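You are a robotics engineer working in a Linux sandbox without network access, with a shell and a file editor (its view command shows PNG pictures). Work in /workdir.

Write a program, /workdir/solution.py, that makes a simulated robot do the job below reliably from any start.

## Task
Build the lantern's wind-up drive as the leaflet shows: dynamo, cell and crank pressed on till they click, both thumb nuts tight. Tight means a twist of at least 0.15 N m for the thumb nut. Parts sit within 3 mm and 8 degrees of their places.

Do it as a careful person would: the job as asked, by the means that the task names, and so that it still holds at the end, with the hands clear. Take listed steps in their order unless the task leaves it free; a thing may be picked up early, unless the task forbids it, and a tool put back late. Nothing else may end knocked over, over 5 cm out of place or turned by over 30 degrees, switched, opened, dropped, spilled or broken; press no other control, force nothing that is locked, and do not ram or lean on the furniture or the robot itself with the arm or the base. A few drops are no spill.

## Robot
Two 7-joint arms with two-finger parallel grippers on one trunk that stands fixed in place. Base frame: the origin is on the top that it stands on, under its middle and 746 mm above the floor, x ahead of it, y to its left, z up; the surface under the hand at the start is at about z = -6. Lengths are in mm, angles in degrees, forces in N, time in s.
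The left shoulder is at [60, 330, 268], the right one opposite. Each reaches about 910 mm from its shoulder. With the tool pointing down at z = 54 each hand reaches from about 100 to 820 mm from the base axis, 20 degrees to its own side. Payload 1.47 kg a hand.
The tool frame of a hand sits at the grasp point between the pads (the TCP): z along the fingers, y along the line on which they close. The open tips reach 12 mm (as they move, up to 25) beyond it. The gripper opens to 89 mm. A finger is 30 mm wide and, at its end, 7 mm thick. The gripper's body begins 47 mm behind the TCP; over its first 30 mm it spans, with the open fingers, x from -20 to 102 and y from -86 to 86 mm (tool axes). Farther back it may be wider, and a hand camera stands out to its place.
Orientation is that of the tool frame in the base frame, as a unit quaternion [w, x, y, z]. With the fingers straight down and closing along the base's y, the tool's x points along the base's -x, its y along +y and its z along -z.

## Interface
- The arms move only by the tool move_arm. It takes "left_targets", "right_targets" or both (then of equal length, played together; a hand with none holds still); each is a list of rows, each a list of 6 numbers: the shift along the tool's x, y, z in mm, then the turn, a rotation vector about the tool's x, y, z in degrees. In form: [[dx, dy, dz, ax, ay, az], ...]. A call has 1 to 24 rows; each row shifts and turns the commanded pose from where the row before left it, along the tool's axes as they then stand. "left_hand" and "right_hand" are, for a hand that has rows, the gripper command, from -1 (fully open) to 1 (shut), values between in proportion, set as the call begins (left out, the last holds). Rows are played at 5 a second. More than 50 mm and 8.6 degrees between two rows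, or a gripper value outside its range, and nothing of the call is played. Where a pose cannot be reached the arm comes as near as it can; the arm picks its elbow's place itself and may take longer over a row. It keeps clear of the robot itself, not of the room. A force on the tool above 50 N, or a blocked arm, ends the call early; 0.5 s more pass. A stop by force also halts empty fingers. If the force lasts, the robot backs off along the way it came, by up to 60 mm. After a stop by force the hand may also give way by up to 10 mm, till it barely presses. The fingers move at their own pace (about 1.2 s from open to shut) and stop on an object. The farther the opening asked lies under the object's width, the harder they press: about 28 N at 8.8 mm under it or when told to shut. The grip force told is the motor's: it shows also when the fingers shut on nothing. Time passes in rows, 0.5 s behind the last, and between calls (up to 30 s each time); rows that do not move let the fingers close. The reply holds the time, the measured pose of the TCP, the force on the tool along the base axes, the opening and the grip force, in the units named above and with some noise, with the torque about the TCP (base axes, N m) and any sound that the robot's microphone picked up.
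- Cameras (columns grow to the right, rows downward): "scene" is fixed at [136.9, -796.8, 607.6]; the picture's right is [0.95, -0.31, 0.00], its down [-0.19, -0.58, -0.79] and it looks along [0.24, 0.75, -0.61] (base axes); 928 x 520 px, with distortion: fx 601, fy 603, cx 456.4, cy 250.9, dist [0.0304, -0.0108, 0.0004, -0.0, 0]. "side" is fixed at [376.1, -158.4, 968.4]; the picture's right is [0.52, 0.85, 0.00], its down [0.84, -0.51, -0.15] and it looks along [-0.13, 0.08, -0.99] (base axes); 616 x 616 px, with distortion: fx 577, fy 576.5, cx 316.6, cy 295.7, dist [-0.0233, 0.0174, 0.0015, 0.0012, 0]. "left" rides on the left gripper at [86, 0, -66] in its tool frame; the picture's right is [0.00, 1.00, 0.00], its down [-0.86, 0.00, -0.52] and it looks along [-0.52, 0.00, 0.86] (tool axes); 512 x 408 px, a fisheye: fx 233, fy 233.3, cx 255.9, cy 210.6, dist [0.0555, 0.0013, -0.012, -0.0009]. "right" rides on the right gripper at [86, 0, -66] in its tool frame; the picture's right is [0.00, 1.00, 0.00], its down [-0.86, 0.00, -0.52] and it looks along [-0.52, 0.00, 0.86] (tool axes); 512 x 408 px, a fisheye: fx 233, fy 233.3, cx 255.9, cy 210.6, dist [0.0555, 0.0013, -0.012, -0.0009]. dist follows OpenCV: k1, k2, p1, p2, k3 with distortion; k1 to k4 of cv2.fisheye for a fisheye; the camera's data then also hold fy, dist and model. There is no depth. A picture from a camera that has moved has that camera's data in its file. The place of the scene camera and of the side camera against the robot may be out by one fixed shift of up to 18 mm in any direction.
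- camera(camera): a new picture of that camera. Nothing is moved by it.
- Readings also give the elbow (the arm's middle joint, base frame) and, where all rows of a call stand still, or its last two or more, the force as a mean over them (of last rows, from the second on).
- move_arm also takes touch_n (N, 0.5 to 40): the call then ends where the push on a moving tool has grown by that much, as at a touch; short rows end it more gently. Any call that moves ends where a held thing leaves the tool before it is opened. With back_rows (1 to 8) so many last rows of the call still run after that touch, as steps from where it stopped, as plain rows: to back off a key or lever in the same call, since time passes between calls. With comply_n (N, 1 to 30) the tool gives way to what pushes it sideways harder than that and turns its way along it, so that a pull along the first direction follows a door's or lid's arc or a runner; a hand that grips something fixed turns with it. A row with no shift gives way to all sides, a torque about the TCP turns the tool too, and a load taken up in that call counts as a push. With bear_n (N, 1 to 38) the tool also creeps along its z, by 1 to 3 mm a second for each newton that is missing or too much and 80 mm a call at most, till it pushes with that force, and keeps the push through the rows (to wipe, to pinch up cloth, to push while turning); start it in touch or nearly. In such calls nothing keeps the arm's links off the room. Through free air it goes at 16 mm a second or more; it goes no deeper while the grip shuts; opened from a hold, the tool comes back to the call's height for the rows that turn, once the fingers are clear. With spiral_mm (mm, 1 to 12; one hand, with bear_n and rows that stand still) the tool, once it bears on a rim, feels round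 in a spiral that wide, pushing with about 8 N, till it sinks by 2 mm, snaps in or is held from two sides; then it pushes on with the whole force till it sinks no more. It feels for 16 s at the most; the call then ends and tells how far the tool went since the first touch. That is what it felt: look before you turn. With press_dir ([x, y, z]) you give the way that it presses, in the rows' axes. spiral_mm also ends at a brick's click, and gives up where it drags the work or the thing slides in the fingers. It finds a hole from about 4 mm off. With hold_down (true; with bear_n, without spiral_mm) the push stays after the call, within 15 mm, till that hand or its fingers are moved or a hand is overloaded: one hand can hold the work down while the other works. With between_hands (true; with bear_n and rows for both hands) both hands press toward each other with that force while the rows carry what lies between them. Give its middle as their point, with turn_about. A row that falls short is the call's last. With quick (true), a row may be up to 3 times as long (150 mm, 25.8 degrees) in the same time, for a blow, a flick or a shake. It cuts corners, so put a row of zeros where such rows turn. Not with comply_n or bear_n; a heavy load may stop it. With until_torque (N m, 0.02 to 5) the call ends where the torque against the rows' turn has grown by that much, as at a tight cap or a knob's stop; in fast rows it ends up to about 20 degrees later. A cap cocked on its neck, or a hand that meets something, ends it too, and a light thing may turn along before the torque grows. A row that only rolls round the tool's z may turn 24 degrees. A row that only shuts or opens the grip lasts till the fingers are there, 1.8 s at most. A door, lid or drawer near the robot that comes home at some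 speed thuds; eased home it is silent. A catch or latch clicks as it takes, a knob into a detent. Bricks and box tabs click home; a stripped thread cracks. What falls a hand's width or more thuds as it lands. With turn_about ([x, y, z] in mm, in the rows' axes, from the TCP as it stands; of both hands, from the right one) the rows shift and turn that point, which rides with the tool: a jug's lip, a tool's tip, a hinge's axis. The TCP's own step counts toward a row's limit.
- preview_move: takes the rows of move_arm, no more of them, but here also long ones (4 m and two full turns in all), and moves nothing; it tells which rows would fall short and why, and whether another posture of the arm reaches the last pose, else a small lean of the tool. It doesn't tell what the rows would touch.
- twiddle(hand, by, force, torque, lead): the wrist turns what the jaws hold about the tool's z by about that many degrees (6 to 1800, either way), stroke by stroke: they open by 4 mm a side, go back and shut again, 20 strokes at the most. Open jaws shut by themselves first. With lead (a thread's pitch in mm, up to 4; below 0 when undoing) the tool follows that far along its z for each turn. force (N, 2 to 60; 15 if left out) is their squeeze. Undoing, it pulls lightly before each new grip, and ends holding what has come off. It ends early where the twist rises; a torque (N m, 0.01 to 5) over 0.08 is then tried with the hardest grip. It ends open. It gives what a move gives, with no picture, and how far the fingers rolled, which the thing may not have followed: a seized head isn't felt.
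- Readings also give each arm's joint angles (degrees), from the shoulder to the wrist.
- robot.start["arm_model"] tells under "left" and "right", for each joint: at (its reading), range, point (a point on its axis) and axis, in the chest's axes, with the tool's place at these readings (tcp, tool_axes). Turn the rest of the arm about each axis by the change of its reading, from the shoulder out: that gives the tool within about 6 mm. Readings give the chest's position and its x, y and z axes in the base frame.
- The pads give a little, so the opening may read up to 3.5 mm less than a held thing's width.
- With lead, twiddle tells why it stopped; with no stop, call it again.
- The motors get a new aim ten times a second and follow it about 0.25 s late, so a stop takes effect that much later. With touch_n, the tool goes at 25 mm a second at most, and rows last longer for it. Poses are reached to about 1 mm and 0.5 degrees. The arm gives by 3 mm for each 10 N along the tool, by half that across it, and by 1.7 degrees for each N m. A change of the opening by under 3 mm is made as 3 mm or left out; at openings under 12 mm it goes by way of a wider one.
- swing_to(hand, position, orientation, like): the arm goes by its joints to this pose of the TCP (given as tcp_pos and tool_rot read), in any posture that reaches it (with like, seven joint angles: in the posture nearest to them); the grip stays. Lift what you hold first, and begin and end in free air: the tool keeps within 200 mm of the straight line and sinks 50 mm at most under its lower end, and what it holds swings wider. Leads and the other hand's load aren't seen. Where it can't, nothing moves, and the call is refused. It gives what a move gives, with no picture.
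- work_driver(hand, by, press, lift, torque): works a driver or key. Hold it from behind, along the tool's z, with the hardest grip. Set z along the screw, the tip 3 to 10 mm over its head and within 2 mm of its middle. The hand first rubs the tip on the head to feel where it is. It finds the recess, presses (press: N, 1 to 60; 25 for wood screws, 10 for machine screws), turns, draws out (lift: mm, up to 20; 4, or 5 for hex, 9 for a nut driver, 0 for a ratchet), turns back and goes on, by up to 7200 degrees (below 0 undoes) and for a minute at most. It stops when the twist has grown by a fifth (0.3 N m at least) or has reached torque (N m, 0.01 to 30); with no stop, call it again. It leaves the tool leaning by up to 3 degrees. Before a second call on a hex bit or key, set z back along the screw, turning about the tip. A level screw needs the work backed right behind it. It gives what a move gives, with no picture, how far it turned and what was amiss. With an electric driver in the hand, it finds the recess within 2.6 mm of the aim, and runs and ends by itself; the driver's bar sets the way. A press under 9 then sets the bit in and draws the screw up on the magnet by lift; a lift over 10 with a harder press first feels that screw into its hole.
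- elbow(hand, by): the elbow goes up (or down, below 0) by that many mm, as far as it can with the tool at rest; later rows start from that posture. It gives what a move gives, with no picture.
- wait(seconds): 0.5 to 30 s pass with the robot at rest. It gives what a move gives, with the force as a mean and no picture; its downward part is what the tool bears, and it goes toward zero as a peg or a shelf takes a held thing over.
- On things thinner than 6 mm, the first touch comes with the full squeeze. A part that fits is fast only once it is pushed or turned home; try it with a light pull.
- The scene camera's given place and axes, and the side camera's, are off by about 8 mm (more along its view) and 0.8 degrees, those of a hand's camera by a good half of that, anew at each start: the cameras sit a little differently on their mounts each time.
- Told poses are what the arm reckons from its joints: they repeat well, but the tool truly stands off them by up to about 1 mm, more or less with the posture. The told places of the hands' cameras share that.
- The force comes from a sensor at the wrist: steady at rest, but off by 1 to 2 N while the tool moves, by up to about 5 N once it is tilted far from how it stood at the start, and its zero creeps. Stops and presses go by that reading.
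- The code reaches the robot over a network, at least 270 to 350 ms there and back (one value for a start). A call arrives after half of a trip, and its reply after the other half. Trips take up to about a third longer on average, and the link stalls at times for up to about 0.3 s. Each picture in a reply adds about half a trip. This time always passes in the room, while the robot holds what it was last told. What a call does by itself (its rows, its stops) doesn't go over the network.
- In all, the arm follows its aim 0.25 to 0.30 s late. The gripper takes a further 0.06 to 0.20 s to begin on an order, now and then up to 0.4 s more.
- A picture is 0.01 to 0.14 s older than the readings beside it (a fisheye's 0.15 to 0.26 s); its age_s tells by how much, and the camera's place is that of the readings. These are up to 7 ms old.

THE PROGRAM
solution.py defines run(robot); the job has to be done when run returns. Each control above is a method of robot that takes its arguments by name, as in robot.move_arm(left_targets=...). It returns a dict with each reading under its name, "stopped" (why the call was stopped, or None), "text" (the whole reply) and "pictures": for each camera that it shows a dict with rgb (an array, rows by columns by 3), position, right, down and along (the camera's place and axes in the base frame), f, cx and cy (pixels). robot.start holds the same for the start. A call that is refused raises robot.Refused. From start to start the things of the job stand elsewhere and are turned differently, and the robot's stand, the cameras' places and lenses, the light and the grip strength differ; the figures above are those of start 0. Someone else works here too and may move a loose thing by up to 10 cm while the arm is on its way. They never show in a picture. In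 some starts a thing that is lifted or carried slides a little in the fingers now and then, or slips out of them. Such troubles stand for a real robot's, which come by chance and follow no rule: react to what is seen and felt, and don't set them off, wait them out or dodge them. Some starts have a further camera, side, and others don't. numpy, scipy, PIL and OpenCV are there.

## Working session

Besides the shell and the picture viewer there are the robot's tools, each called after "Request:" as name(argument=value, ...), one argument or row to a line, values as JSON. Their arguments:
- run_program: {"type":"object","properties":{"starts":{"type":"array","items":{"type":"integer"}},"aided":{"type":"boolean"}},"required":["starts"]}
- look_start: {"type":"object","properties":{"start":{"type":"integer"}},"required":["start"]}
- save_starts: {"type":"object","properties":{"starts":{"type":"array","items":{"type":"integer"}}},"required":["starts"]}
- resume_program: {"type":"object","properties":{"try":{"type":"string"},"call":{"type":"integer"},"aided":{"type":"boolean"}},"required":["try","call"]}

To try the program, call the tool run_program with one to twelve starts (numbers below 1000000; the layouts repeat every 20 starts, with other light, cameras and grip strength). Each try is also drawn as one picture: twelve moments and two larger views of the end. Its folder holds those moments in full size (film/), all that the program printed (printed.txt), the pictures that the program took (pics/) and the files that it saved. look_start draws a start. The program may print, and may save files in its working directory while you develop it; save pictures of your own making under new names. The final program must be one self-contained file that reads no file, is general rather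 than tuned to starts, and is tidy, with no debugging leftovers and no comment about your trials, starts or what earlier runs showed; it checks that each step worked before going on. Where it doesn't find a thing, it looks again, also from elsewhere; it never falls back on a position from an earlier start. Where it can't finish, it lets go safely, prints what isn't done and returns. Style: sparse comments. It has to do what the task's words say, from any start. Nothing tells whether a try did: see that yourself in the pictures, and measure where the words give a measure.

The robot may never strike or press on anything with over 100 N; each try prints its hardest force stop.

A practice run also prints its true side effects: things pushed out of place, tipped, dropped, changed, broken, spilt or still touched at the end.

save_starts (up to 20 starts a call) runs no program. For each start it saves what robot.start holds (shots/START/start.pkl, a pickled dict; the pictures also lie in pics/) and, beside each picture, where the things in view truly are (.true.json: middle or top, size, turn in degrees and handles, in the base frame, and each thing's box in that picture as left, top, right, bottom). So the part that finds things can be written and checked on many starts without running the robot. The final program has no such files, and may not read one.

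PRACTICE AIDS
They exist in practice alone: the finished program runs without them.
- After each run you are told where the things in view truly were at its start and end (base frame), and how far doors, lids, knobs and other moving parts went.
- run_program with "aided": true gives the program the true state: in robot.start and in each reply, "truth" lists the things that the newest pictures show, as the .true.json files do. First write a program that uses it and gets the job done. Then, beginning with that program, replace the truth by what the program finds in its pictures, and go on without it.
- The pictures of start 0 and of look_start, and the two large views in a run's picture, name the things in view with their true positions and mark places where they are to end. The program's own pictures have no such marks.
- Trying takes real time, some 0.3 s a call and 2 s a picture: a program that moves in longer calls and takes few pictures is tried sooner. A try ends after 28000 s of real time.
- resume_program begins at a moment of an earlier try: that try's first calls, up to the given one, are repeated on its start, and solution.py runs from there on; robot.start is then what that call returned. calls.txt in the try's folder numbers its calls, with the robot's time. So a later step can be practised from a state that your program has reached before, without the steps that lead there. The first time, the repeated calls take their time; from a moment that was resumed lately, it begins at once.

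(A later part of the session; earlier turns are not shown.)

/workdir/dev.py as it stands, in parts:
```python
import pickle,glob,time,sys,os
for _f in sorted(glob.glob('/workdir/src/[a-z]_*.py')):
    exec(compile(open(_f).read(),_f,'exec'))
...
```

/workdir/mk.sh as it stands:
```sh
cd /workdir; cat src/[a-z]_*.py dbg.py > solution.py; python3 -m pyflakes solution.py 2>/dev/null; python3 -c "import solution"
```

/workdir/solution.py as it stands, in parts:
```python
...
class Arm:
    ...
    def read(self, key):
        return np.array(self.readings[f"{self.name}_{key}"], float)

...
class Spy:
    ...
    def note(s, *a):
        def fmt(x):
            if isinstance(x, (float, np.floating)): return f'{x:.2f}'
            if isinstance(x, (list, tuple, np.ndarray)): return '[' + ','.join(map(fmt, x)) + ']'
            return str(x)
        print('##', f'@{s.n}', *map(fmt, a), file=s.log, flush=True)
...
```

```bash
cd /workdir && cat src/d_plan.py src/g_scene.py
```

```text
# ---------------------------------------------------------------- free ways

CAMERA_AT = np.array([86.0, 0.0, -66.0])
TOOL_Z_IN_CAMERA = np.array([0.0, -0.52, 0.86])
HEADROOM = 42.0


def finger_boxes(opening):
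    """Pads, their backs and the links, from their half width, thickness and span behind the tip."""
    half, tip, boxes = opening / 2, tip_reach(opening), []
    for x, y, z0, z1 in ((15, 7, 40, 0), (11, 14.3, 40, 7), (16, 20, 95, 33), (8, 28, 95, 46), (8, 60 - 0.4 * half, 95, 55)):
        boxes += [(-x, x, half, half + y, tip - z0, tip - z1), (-x, x, -half - y, -half, tip - z0, tip - z1)]
    return boxes


@functools.lru_cache(maxsize=None)
def hand_shape(*openings):
    body = [(-28, 31, -54, 54, -85, -44), (-38, 38, -54, 54, -150, -85), (-54, -30, -18, 18, -150, -77),
            (66, 106, -20, 20, -95, -47), (20, 80, -10, 10, -150, -70)]
    shape = Shape([(0, 0, 40, -190, -125), (0, 0, 52, -290, -170)], body + sum(map(finger_boxes, openings), []))
    shape.corners = shape.surface(45.0)
    return shape


def arm_balls(chain, q):
    """The column, the shoulder, the links and the wrist as spheres (x, y, z, r)."""
    T, at, _ = chain.forward(q)
    runs = ((at[0] * [1, 1, 0], at[0] * [1, 1, 0.45], 3, 66), (at[0] * [1, 1, 0.75], at[0], 2, 84),
            (at[0], at[3], 5, 62), (at[3], at[4], 6, 52), (at[4], apply(T, WRIST), 2, 50))
    return T, np.vstack([np.c_[np.linspace(a, b, n), np.full(n, r)] for a, b, n, r in runs])


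MAST = np.array([(0, 0, z, r) for z, r in ((10, 56), (45, 56), (75, 50))] + [(-30, 0, z, 35) for z in range(120, 700, 50)])
OTHER_ARM_BERTH = np.outer([0, 0, 5, 25, 42], [0, 0, 0, 1])


def ball_gap(a, b):
    return (norm(a[:, None, :3] - b[None, :, :3]) - a[:, None, 3] - b[None, :, 3]).min()


class Space:
    """What a hand has to keep clear of."""

    def __init__(self, board, frame, points):
        self.board, self.points = board, points
        self.ground = (GROUND, inv(board)), (FRAME_BASE, inv(frame))
        self.to_leaflet = inv(board @ LEAFLET_PLACE)

    def tree(self):
        return cKDTree(self.points)

    def height(self, P):
        return np.min([shape.distance(apply(T, P)) for shape, T in self.ground], 0)

    def falls(self, P):
        """How far each point is straight above the ground."""
        sky = P.mean(0) + 1e4 * Z
        return 1e4 * (np.min([shape.hits(apply(to, sky), (P - sky) @ to[:3, :3].T) for shape, to in self.ground], 0) - 1)

    def settled(self, kind, T):
        """The pose in which a part comes to rest when it is lowered onto the ground."""
        P, centre = apply(T, kind.points), apply(T, kind.middle)
        levers = np.c_[np.ones(len(P)), np.radians(np.cross(P - centre, Z)[:, :2])]
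        lift, *tilt = linprog([1, 0, 0], -levers, self.falls(P), bounds=[(None, None), (-20, 20), (-20, 20)]).x
        return shift(0, 0, lift) @ about(centre, spin([*tilt, 0])) @ T

    def room(self, P, most):
        """Distance from the ground, or from a thing that is nearer than most."""
        return np.minimum(self.height(P), self.tree.query(P, distance_upper_bound=most)[0])

    def leaflet_gap(self, P):
        P = apply(self.to_leaflet, P)
        P[..., 1] = np.minimum(P[..., 1], 0)
        return LEAFLET.distance(P) - 4 - 12 * ramp(P[..., 2], 40, 300)

    def gap(self, shape, outline, T):
        """Least distance of a shape from the things, and from the ground."""
        P = apply(inv(T), self.points)
        P = P[((P > outline.min(0) - 20) & (P < outline.max(0) + 20)).all(1)]
        outline = apply(T, outline)
        things = shape.distance(P).min() if len(P) else 20.0
        return min(things, 20.0, self.leaflet_gap(outline).min()), self.height(outline).min()

    def hand_gap(self, T, *openings):
        shape = hand_shape(*(int(round(w)) for w in openings))
        return self.gap(shape, shape.corners, T)


class Mover:
    def __init__(self, robot):
        readings = dict(robot.start)
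        self.robot, self.sounds = robot, []
        self.arms = {name: Arm(robot, name, readings, self.sounds) for name in HANDS}

    def other(self, arm):
        return self.arms[HANDS[arm.name == "left"]]

    def body_gap(self, arm, q, space):
        T, balls = arm_balls(arm.chain, q)
        corners = apply(T, hand_shape(60).corners)
        hand = np.c_[corners, np.zeros(len(corners))]
        moving = np.vstack([hand, balls[-5:]])
        fixed = np.vstack([balls[:5], balls[:5] * [1, -1, 1, 1] + OTHER_ARM_BERTH, MAST])
        links = balls[7:]
        room = np.minimum(space.leaflet_gap(links[:, :3]), space.height(links[:, :3]) - 30) - links[:, 3] - 15
        return min(ball_gap(moving, fixed), ball_gap(hand, balls[5:13]), room.min())

    def strain(self, arm, q, space):
        """How awkward a posture is; inf if it cannot be had."""
        margin = arm.chain.margin(q)
        gap = self.body_gap(arm, q, space) if margin.min() > 2 and q[5] > 5 else -1
        if gap < 0:
            return np.inf
        tight = np.maximum(1 - margin / [15, 15, 15, 10, 10, 15, 25], 0) ** 2
        straight = max(1 - q[5] / 25, 0) + max(1 - (q[3] - 25) / 25, 0)
        return 3 * tight.sum() + 4 * max(1 - gap / 35, 0) ** 2 + 3 * straight + abs(q[4]) / 150

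    def posture(self, arm, poses, space):
        """The joints at the first pose, and the worst strain on the way through the others: (strain, joints)."""
        first = arm.chain.posture(poses[0]) if norm(apply(poses[0], WRIST) - arm.shoulder) < 725 else None
        q, worst = first, 0.0
        for T in poses:
            q = None if q is None else arm.chain.solve(T, q)
            worst = np.inf if q is None else max(worst, self.strain(arm, q, space))
            if np.isinf(worst):
                return worst, None
        return worst, first

    def path_gaps(self, arm, T, space):
        """Least distance of the hand and its load from the things, and from the ground."""
        gaps = space.hand_gap(T, arm.opening)
        if arm.load:
            kind = arm.load.thing.kind
            gaps = np.minimum(gaps, space.gap(kind.shape, kind.points, T @ arm.load.held))
        return np.array(gaps)

    def perches(self, arm, T, q, space):
        """Clear places straight above T: (height, pose, joints)."""
        found = []
        for up in range(0, 280, 20):
            above = shift(0, 0, up) @ T
            q, (things, ground) = arm.chain.solve(above, q), self.path_gaps(arm, above, space)
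            if q is None or found and (things < 1 or self.body_gap(arm, q, space) < -15):
                break
            if things > 9 and ground > HEADROOM:
                found.append((up, above, q))
        return found

    def crossing(self, arm, qa, qb, space):
        """Tool poses between two postures, or None if the way is not free."""
        poses = []
        for q in np.linspace(qa, qb, int(np.abs((qb - qa) / [2, 2, 2, 2, 4, 4, 6]).max()) + 2)[1:]:
            poses.append(arm.chain.forward(q)[0])
            if self.body_gap(arm, q, space) < -15 or (self.path_gaps(arm, poses[-1], space) < [9, HEADROOM - 4]).any():
                return None
        return poses

    def routes(self, arm, goal, q, space):
        """Tool poses up, across and down to the goal: the lowest ways first, then ways by a drawn-in posture."""
        starts, ends = self.perches(arm, arm.pose, arm.joints, space), self.perches(arm, goal, q, space)
        pairs = sorted(itertools.product(starts, ends), key=lambda p: p[0][0] + p[1][0] + 0.3 * abs(p[0][1] - p[1][1])[2, 3])
        found = [-np.inf]
        for (a, A, qa), (b, _, qb) in pairs:
            across = a + b > found[-1] + 60 and len(found) < 3 and self.crossing(arm, qa, qb, space)
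            if across:
                found.append(a + b)
                yield [A, *across, goal]
        middle = (arm.joints + q) / 2
        for roll, swing, (back, fold) in itertools.product((middle[6], q[6], arm.joints[6]), (np.clip(middle[0], -50, 50), 0),
                                                           ((-25, 145), (-45, 160))):
            hub = np.array([swing, back, 0, fold, 0, 180 - back - fold, roll])
            there, onward = (next(([T, *way] for _, T, joints in perches[::2]
                                   if (way := self.crossing(arm, joints, hub, space))), None) for perches in (starts, ends))
            if there and onward:
                yield [*there, *onward[-2::-1], goal]

    def travel(self, arm, goal, space, q=None, then=()):
        """Go to the goal if the robot agrees that it, and the poses to follow, can be reached."""
        q = self.posture(arm, [goal], space)[1] if q is None else q
        if not arm.load:
            arm.raise_elbow()
        for poses in itertools.islice(self.routes(arm, goal, q, space), 3) if q is not None else ():
            if arm.can_follow(poses + [*then, shift(0, 0, 30) @ goal]):
                return arm.reach(poses)
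        raise NoWay(f"no free way for the {arm.name} arm")

    def park(self, arm, space):
        side = np.sign(arm.shoulder[1])
        if side * arm.pose[1, 3] < 540 or arm.pose[2, 3] < 250:
            self.travel(arm, shift(290, side * 560, 270) @ turn(Z, side * 135) @ DOWN, space)

    def go(self, arm, goal, space, q=None, then=()):
        self.park(self.other(arm), space)
        wrist_turned_over = arm.read("joint angles")[5] < -10
        if wrist_turned_over and not arm.load:
            with contextlib.suppress(Trouble):
                self.park(arm, space)
                arm.reset_posture()
        self.travel(arm, goal, space, q, then)

    def back_off(self, arm, space):
        """Lift the hand into free air, round whatever part of the robot is over it."""
        arm.aim = arm.pose
        lift = shift(0, 0, max(space.board[2, 3] + 190 - arm.aim[2, 3], 0))
        for far, way in [(0, 0), *itertools.product((25, 60, 120), (0, 45, -45, 90, -90, 180))]:
            aside = shift(far * (turn(Z, way)[:3, 0] + 0.2 * Z)) @ arm.aim
            if (not far or self.path_gaps(arm, aside, space).min() > 3) and arm.can_follow([aside, lift @ aside]):
                arm.follow([aside, lift @ aside], 12.0)
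                break
        arm.raise_elbow()

    def view_poses(self, arm, point, size, seen, solids, wanted):
        """Upright tool poses whose camera sees the point, the most telling first."""
        tilt, way, far, yaw = np.array(list(itertools.product(
            np.radians([12, 28, 42]), np.radians(np.arange(0, 360, 30)), (135, 175, 240), np.arange(0, 360, 30)))).T
        far = far * max(size / 40, 1)
        back = np.stack([np.sin(tilt) * np.cos(way), np.sin(tilt) * np.sin(way), np.cos(tilt)], 1)
        yaw = yaw + heading(-arm.pose[:3, 0])
        ahead = np.stack([np.cos(np.radians(yaw)), np.sin(np.radians(yaw)), 0 * yaw], 1)
        tcp = point + back * far[:, None] + ahead * CAMERA_AT[0] + Z * CAMERA_AT[2]
        half = np.degrees(size / far)
        pitch = np.degrees(np.arctan2(-(back * ahead).sum(1), back[:, 2]))
        aside = np.degrees(np.arcsin(np.abs(np.cross(back, ahead)[:, 2])))
        top = np.where(aside + half < arm.opening / 5, 60, 40)
        cost = far / 60 + aside / 40 + norm(tcp - arm.pose[:3, 3]) / 400 + np.abs(wrap(yaw - yaw[0])) / 150
        cost += 3 * np.maximum(1 - (norm(tcp[:, :2] - arm.shoulder[:2]) - 200) / 60, 0)
        cost += 100 * ((pitch + half > top) | (pitch - half < -14 + aside ** 2 / 120))
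        cost += np.abs(tilt - 0.5) * 2 if size < 60 else 4 * tilt
        for eye in seen:
            cost += 4 * np.maximum(1 - np.degrees(np.arccos(np.minimum(back @ unit(eye - point), 1))) / 45, 0)
        if wanted is not None:
            cost += 6 * (0.7 - back @ wanted)
        for shape, T in solids:
            cost += 5 * (np.abs(shape.hits(apply(inv(T), point), back @ T[:3, :3], 3.0) - 130) < 125)
        return [(cost[i], shift(tcp[i]) @ turn(Z, yaw[i]) @ DOWN) for i in np.argsort(cost)[:600] if cost[i] < 50]

    def go_see(self, arm, point, size, space, seen=(), solids=(), wanted=None):
        found, roll = [], arm.joints[6]
        for cost, T in self.view_poses(arm, point, size, seen, solids, wanted):
            if len(found) > 7 and cost > min(f[0] for f in found):
                break
            if (self.path_gaps(arm, T, space) > [14, HEADROOM - 4]).all():
                strain, q = self.posture(arm, [T], space)
                if q is not None:
                    found.append((cost + strain + abs(q[6] - roll) / 200, T, q))
        for _, T, q in sorted(found, key=lambda f: f[0])[:8]:
            with contextlib.suppress(NoWay):
                return self.go(arm, T, space, q)
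        raise NoWay(f"the {arm.name} camera cannot get there")


# ---------------------------------------------------------------- what stands where

PARTS = (YELLOW, BLUE, WHITE, CELL, NUT, NUT, DYNAMO, CRANK, PLATE, AXLE, AXLE, AXLE)
LOOKALIKES = ({"yellow", "brass"}, {"white", "steel", "black"})
STATIONS = ((80, 60), (250, 40), (250, -140), (80, -190))
FAR_STATIONS = ((380, -50), (330, 170), (220, -260), (0, -270), (0, -80), (520, -140), (520, 100), (400, -260))
FRAME_POINTS, HOLDER_POINTS = FRAME.surface(3.0), HOLDERS.surface(4.0)


class Thing:
    def __init__(self, kind, pose):
        self.kind, self.pose, self.seat = kind, pose, None

    @property
    def centre(self):
        return apply(self.pose, self.kind.middle)

    @property
    def solid(self):
        return self.kind.shape, self.pose

    @property
    def tilt(self):
        return angle(self.pose[:3, 2], Z)


class Scene(Mover):
    def __init__(self, robot):
        super().__init__(robot)
        self.cameras = {name: Camera(robot.start["pictures"][name]) for name in HANDS}
        self.frame = self.board = None
        self.things, self.duds, self.levels, self.last_seen, self.strictness = [], [], {}, {}, 1.0
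        feet = [arm.shoulder for arm in self.arms.values()]
        self.body = Shape([(x, y, 66, -20, 400) for x, y, _ in feet] + [(0, 0, 52, -20, 90), (0, 0, 62, -20, 8)],
                          [(x - 90, x + 82, y - 82, y + 82, -20, 14) for x, y, _ in feet])
        self.body_points = Shape(boxes=self.body.boxes).surface(6.0)

    def fixtures(self):
        return [(HOLDERS, self.board), (LEAFLET, self.board @ LEAFLET_PLACE), (self.body, np.eye(4))]

    def prints(self):
        """Where pale print could pass for steel."""
        return [(FRAME_LABEL, self.frame), (LEAFLET_MARGIN, self.board @ LEAFLET_PLACE)]

    def solids(self, but=None):
        return [(FRAME, self.frame), *self.fixtures(), *(thing.solid for thing in self.things if thing is not but)]

    def space(self, but=None):
        points = [apply(thing.pose, thing.kind.points) for thing in self.things if thing is not but]
        fixed = [apply(self.frame, FRAME_POINTS), apply(self.board, HOLDER_POINTS), self.body_points]
        return Space(self.board, self.frame, np.vstack(points + fixed))

    def set_frame(self, frame):
        for thing in self.things:
            if thing.seat:
                thing.pose = frame @ inv(self.frame) @ thing.pose
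        self.frame = frame

    def use(self, arm):
        """Take heights as this arm reckons them."""
        lift = shift(0, 0, self.levels[arm.name] - self.board[2, 3])
        self.frame, self.board = lift @ self.frame, lift @ self.board
        for thing in self.things:
            thing.pose = lift @ thing.pose

    def arms_for(self, point):
        def bother(arm):
            far = norm(point[:2] - arm.shoulder[:2])
            return far + 5 * max(230 - far, 0) + 0.2 * norm(arm.pose[:3, 3] - point)
        return sorted(self.arms.values(), key=bother)

    def snap(self, arm):
        pic = self.robot.camera(camera=arm.name)["pictures"][arm.name]
        self.robot.keep(self, arm, pic)  #dbg
        return View(pic, self.cameras[arm.name], arm.pose, arm.opening)

    def look(self, arm, point, size, views=(), wanted=None, at=None):
        self.go_see(arm, point, size, self.space(), [view.eye for view in views], self.solids(at), wanted)
        return self.snap(arm)

    def frame_in(self, view):
        for guess in spot_frame(view):
            frame = slid(guess, fit_edges([view], FRAME, lambda x: [slid(guess, x)], [10, 10, 10, 5], (8, 6, 4, 3, 2, 1.5),
                                          step=2.5))
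            if edge_score(view, FRAME, frame)[1] > 0.27 * self.strictness:
                return frame
        return None

    def overviews(self):
        for arm in self.arms.values():
            yield View(self.robot.start["pictures"][arm.name], self.cameras[arm.name], arm.pose, arm.opening)
        afar = shift(2000, 0, 100)
        open_air = Space(afar, afar, np.zeros((0, 3)))
        for x, y in itertools.product((330, 470), (0, -200, 200)):
            arm = self.arms["left" if y > 0 else "right"]
            with contextlib.suppress(NoWay):
                self.go(arm, shift(x, y, 310) @ DOWN, open_air)
            yield self.snap(arm)

    def find_frame(self):
        for view in self.overviews():
            self.frame = self.board = self.frame_in(view)
            if self.frame is not None:
                return
        raise Unseen("the frame is not to be seen")

    def side_of(self, arm):
        return 1 if arm.name == "right" else -1

    def calibrate(self, arm):
        """Circle the frame to learn how the camera sits on the hand."""
        side, views = self.side_of(arm), []
        for far, yaw, lean, ahead in ((320, 10, 0, 22), (190, 10, -20, 25), (170, 10, 20, 15), (190, 90, 0, 20),
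                                      (190, 150, 0, 25)):
            T = turn(Z, heading(self.frame[:, 1]) - side * yaw) @ turn(Y, lean) @ DOWN
            eye = apply(self.frame, [0, 0, 30]) - (T @ turn(Y, -ahead))[:3, 2] * far
            with contextlib.suppress(NoWay):
                self.go(arm, placed(T, eye) @ shift(-CAMERA_AT), self.space())
                views.append(self.snap(arm))
        guess = next((frame for frame in map(self.frame_in, views) if frame is not None), None)
        if guess is None or len(views) < 3:
            raise Unseen(f"the {arm.name} camera cannot be checked against the frame")
        self.frame = calibrate(views, guess)
        self.levels[arm.name] = self.frame[2, 3]
        balance(views[0], self.frame)
        self.robot.note('calib', arm.name, self.frame[:3, 3], heading(self.frame[:, 0]), views[0].camera.fix[:3, 3], [edge_score(v, FRAME, self.frame)[1] for v in views])  #dbg

    def feel_level(self, arm):
        """Touch the frame's floor: it fixes the camera's height better than pictures do."""
        spot = apply(self.frame, [10, -31, FLOOR + tip_reach(0)])
        T = shift(spot) @ turn(Z, heading(self.frame[:, 1]) + self.side_of(arm) * 90) @ DOWN
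        arm.grip(0)
        self.go(arm, shift(0, 0, 8) @ T, self.space())
        touched = arm.follow([shift(0, 0, -4) @ T], 0.6, touch_n=3)
        arm.rest()
        error = arm.pose[2, 3] - spot[2]
        self.robot.note('level', arm.name, touched is not None, error)  #dbg
        arm.rise(40)
        if touched and abs(error) < 3.5:
            camera = self.cameras[arm.name]
            camera.fix = shift(-error * TOOL_Z_IN_CAMERA) @ camera.fix
            self.levels[arm.name] += error

    def set_board(self, board):
        self.board = placed(board, [*board[:2, 3], self.frame[2, 3]])
        self.things = [Thing(kind, self.board @ shift(place)) for kind, place in STOCK]

    def survey(self):
        self.find_frame()
        self.set_board(self.frame)
        views = []
        for arm in self.arms.values():
            self.calibrate(arm)
            self.set_board(self.frame if norm(self.frame[:2, 3] - self.board[:2, 3]) < 18 else self.board)
            for x, y in STATIONS:
                with contextlib.suppress(NoWay):
                    views.append(self.look(arm, apply(self.board, [self.side_of(arm) * x, y, 0]), 90))
            self.feel_level(arm)
            self.use(arm)
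        score, board = find_level(views, STOCKED_HOLDERS, self.board, [(FRAME, self.frame)], reach=14, yaw=3)
        self.robot.note('board', score, (inv(self.board) @ board)[:3, 3], heading((inv(self.board) @ board)[:, 0]))  #dbg
        self.set_board(board if score > 0.2 else self.board)
        self.identify(views)

    def missing(self):
        kinds = list(PARTS)
        for thing in self.things:
            if thing.kind in kinds:
                kinds.remove(thing.kind)
        return kinds

    def convincing(self, kind):
        return self.strictness * {DYNAMO: 0.2, CRANK: 0.25, CELL: 0.35, AXLE: 0.3, PLATE: 0.3}.get(kind, 0.42)

    def candidates(self, views, kind):
        """Poses in which the views may show a part of the kind: (score, pose)."""
        space, solids = self.space(), self.solids() + self.prints() * (kind.colour == "steel")
        last = self.last_seen.get(kind, self.frame[:3, 3]) * [1, 1, 0]
        if kind is AXLE:
            clues, match = list(lying_axles(views, space, solids)), match_outline
            near = telling_views(views, last, ())
            clues[3:3] = standing_axles(near, last, space) if len(near) > 1 else ()
        elif kind is PLATE:
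            clues, match = plate_edges(views, space, solids), match_edge
        else:
            alike = next((paints for paints in LOOKALIKES if kind.colour in paints), {kind.colour})
            decoys = self.fixtures() + [thing.solid for thing in self.things if alike & set(thing.kind.paints)]
            clues = itertools.islice(painted_places(views, kind, space, solids, decoys), 6)
            match = functools.partial(match_part, reach=15.0)
        for place, clue in clues:
            near = telling_views(views, place, self.fixtures() if kind is AXLE else solids)
            if len(near) > 1 and sum(dud.kind is kind and norm(dud.centre - place) < 20 for dud in self.duds) < 2:
                score, T = match(near, kind, clue, solids, space)
                if all(norm(thing.centre - apply(T, kind.middle)) > 10 for thing in self.things if thing.kind is kind):
                    yield score - 0.15 * ramp(norm(place - last), 80, 220) * (kind is AXLE), T

    def identify(self, views):
        for kind in self.missing():
            best = (0.6 * self.convincing(kind), None)
            for match in self.candidates(views, kind):
                best = max(best, match, key=lambda m: m[0])
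                if best[0] > self.convincing(kind) * (1.6 if kind is AXLE else 1):
                    break
            self.robot.note('identify', kind.name, best[0], best[1] is not None and (apply(best[1], kind.middle), angle(best[1][:3, 2], Z)))  #dbg
            if best[1] is not None:
                self.things.append(Thing(kind, self.rested(kind, best[1])))

    def lose(self, thing):
        self.things = [other for other in self.things if other is not thing]
        self.last_seen.setdefault(thing.kind, thing.centre)

    def forget(self, thing):
        self.lose(thing)
        self.duds.append(thing)

    def loose(self, kind):
        return [thing for thing in self.things if thing.kind is kind and not thing.seat]

    def search(self, kind):
        """Look about, from where it was last seen outwards, until a missing part of the kind shows."""
        places = apply(self.board, [(side * x, y, 0) for x, y in STATIONS + FAR_STATIONS for side in (-1, 1)])
        near = np.array([*self.last_seen.get(kind, self.frame[:3, 3])[:2], self.board[2, 3]])
        known, views = len(self.loose(kind)), []
        for count, place in enumerate([near, near, near, *sorted(places, key=lambda place: norm(place - near))], 1):
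            arm = self.arms_for(place)[0]
            self.use(arm)
            with contextlib.suppress(NoWay):
                self.open_to(arm, FULL_OPEN)
                views.append(self.look(arm, place, 80, views[-2:]))
            if count % 3 == 0 and views:
                self.identify(views[-9:])
            if len(self.loose(kind)) > known:
                return
        self.duds.clear()
        raise Lost(f"no {kind.name} is to be seen")

    def open_to(self, arm, opening):
        if abs(arm.opening - opening) < 1.5:
            return
        space, sweep = self.space(), np.linspace(arm.opening, opening, 7)
        arm.rise(next((up for up in range(0, 120, 10) if min(space.hand_gap(shift(0, 0, up) @ arm.pose, *sweep)) > 5), 120))
        arm.grip(opening)

    def rested(self, kind, T):
        """The pose with what is left of a tilt taken out, if no step of the ground could cause it."""
        centre = apply(T, kind.middle)
        if kind in (NUT, AXLE, PLATE) and T[2, 2] < 0:
            T = T @ about(kind.middle, turn(X, 180))
        axis = T[:3, 2]
        flat = about(centre, align(axis, axis * [1, 1, 0])) @ T
        if is_rod(kind, T):
            P = apply(T, np.outer(range(4, 63, 2), Z))
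            falls = self.space().falls(P) - kind.width / 2
            return shift(0, 0, -falls.mean()) @ flat if np.ptp(P[:, 2] - falls) < 0.1 and falls.max() < 3.5 else T
        if angle(axis, Z) < (1.5 if kind in (AXLE, PLATE) else 150 / kind.radius):
            T = about(centre, align(axis, Z)) @ T
            low = self.space().height(apply(T, kind.points)).min()
            return shift(0, 0, -0.6 * low * (abs(low) < 2.5)) @ T
        return flat if kind.round and abs(angle(axis, Z) - 90) < min(280 / kind.height, 10) else T

    def inspect(self, arm, thing):
        """Fix a loose part's pose from close by; forget the part if it is not there."""
        kind, views = thing.kind, []
        level = unit(thing.pose[:3, 2] * [1, 1, 0])
        self.use(arm)
        self.open_to(arm, max(arm.opening, 30))
        for wanted in (level, None, -level) if kind is CELL and 45 < thing.tilt < 135 else (None,) * 3:
            views.append(self.look(arm, thing.centre, min(kind.radius, 45), views, wanted, thing))
        solids = self.solids(thing)
        if kind.colour == "steel":
            score, T = match_outline(views, kind, thing.pose, solids, self.space(thing))
        else:
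            score, T = match_part(views, kind, thing.centre, solids, self.space(thing))
        self.robot.note('inspect', kind.name, score, apply(T, kind.middle), angle(T[:3, 2], Z), apply(T, kind.middle) - thing.centre, self.space().height(apply(T, kind.points)).min())  #dbg
        if score < self.convincing(kind) * (0.6 if kind is AXLE and not is_rod(kind, T) else 1):
            self.forget(thing)
            raise Trouble(f"the {kind.name} is not where it was")
        thing.pose = self.rested(kind, capped(views, T) if kind is CELL else T)
        for twin in self.loose(kind):
            if twin is not thing and norm(twin.centre - thing.centre) < 10:
                self.lose(twin)

    def track_frame(self, views, guesses=()):
        seated = [thing for thing in self.things if thing.seat]
        shape = COVERED_FRAME if any(thing.kind is PLATE for thing in seated) else FRAME
        riders = [(thing.kind.shape, inv(self.frame) @ thing.pose) for thing in seated if thing.kind is not PLATE]
        others = [thing.solid for thing in self.things if not thing.seat]
        score, frame = max((find_level(views, shape, placed(T, [*T[:2, 3], self.frame[2, 3]]), others, riders)
                            for T in (self.frame, *guesses)), key=lambda fit: fit[0])
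        self.robot.note('frame', score, (inv(self.frame) @ frame)[:2, 3], heading((inv(self.frame) @ frame)[:, 0]))  #dbg
        if score < 0.28 * self.strictness:
            raise Unseen("the frame is not where it was")
        self.set_frame(frame)

    def refind_frame(self, arm):
        views = []
        self.use(arm)
        self.open_to(arm, FULL_OPEN)
        for _ in range(4):
            views.append(self.look(arm, self.frame[:3, 3], 80, views))
            with contextlib.suppress(Unseen):
                return self.track_frame(views[-1:], spot_frame(views[-1]))
        raise Unseen("the frame is not to be seen")
```

```bash
cd /workdir && cat > final.sh <<'EOF'
cd /workdir
python3 - <<'PY'
import glob, re, ast
src = "".join(open(f).read() for f in sorted(glob.glob("src/[a-z]_*.py")))
src = "".join(l for l in src.splitlines(True) if not l.rstrip().endswith("#dbg"))
src = re.sub(r"\n\n\n(?=    )", "\n\n", src)
open("solution.py", "w").write(src)
tree = ast.parse(src)
defs = set()
for n in ast.walk(tree):
    if isinstance(n, (ast.FunctionDef, ast.ClassDef)): defs.add(n.name)
    if isinstance(n, ast.Name) and isinstance(n.ctx, ast.Store): defs.add(n.id)
    if isinstance(n, ast.Attribute) and isinstance(n.ctx, ast.Store): defs.add(n.attr)
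    if isinstance(n, ast.alias): defs.add((n.asname or n.name))
uses = {n.id for n in ast.walk(tree) if isinstance(n, ast.Name) and isinstance(n.ctx, ast.Load)} | {n.attr for n in ast.walk(tree) if isinstance(n, ast.Attribute) and isinstance(n.ctx, ast.Load)}
print("unused:", sorted(defs - uses))
# per-function unused locals and args
for f in ast.walk(tree):
    if isinstance(f, ast.FunctionDef):
        st = {n.id for n in ast.walk(f) if isinstance(n, ast.Name) and isinstance(n.ctx, ast.Store)} | {a.arg for a in f.args.args}
        ld = {n.id for n in ast.walk(f) if isinstance(n, ast.Name) and isinstance(n.ctx, ast.Load)}
        if st - ld - {"_", "self"}: print(f.name, st - ld - {"_", "self"})
import builtins
allst = defs | {a.arg for n in ast.walk(tree) if isinstance(n, ast.arguments) for a in n.args + n.kwonlyargs + [x for x in (n.vararg, n.kwarg) if x]} | {n.name for n in ast.walk(tree) if isinstance(n, ast.ExceptHandler) and n.name}
print("undefined:", sorted({n.id for n in ast.walk(tree) if isinstance(n, ast.Name) and isinstance(n.ctx, ast.Load)} - allst - set(dir(builtins))))
print("lines", src.count("\n"), "longest", max(map(len, src.splitlines())))
PY
python3 -c "import solution"
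grep -n '#' solution.py; grep -n 'open(\|note(\|Spy\|imwrite\|print(' solution.py
EOF
sh final.sh
```

```text
unused: ['_', 'blend', 'run']
undefined: []
lines 2189 longest 128
17:# ---------------------------------------------------------------- geometry
193:# ---------------------------------------------------------------- pictures
232:# ---------------------------------------------------------------- the kit
233:# Frame axes: x along the gear train towards the crank, y towards the leaflet, z up from the board.
320:# ---------------------------------------------------------------- arms
522:# ---------------------------------------------------------------- free ways
774:# ---------------------------------------------------------------- seeing
1014:# ---------------------------------------------------------------- finding parts
1144:    # Shadows blur the height, so a pose on the ground is preferred.
1149:    # Edges that run on past the ends, or have red between them, are the frame's or the board's.
1285:# ---------------------------------------------------------------- what stands where
1583:# ---------------------------------------------------------------- grasps
1807:# ---------------------------------------------------------------- the job
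2154:                print(f"Trying again: {trouble}")
2184:        print("Done: the drive is built, its three press fits have clicked and both nuts are tight.")
2187:        print(f"Stopped because {trouble}. Not fitted: {left}.")
```

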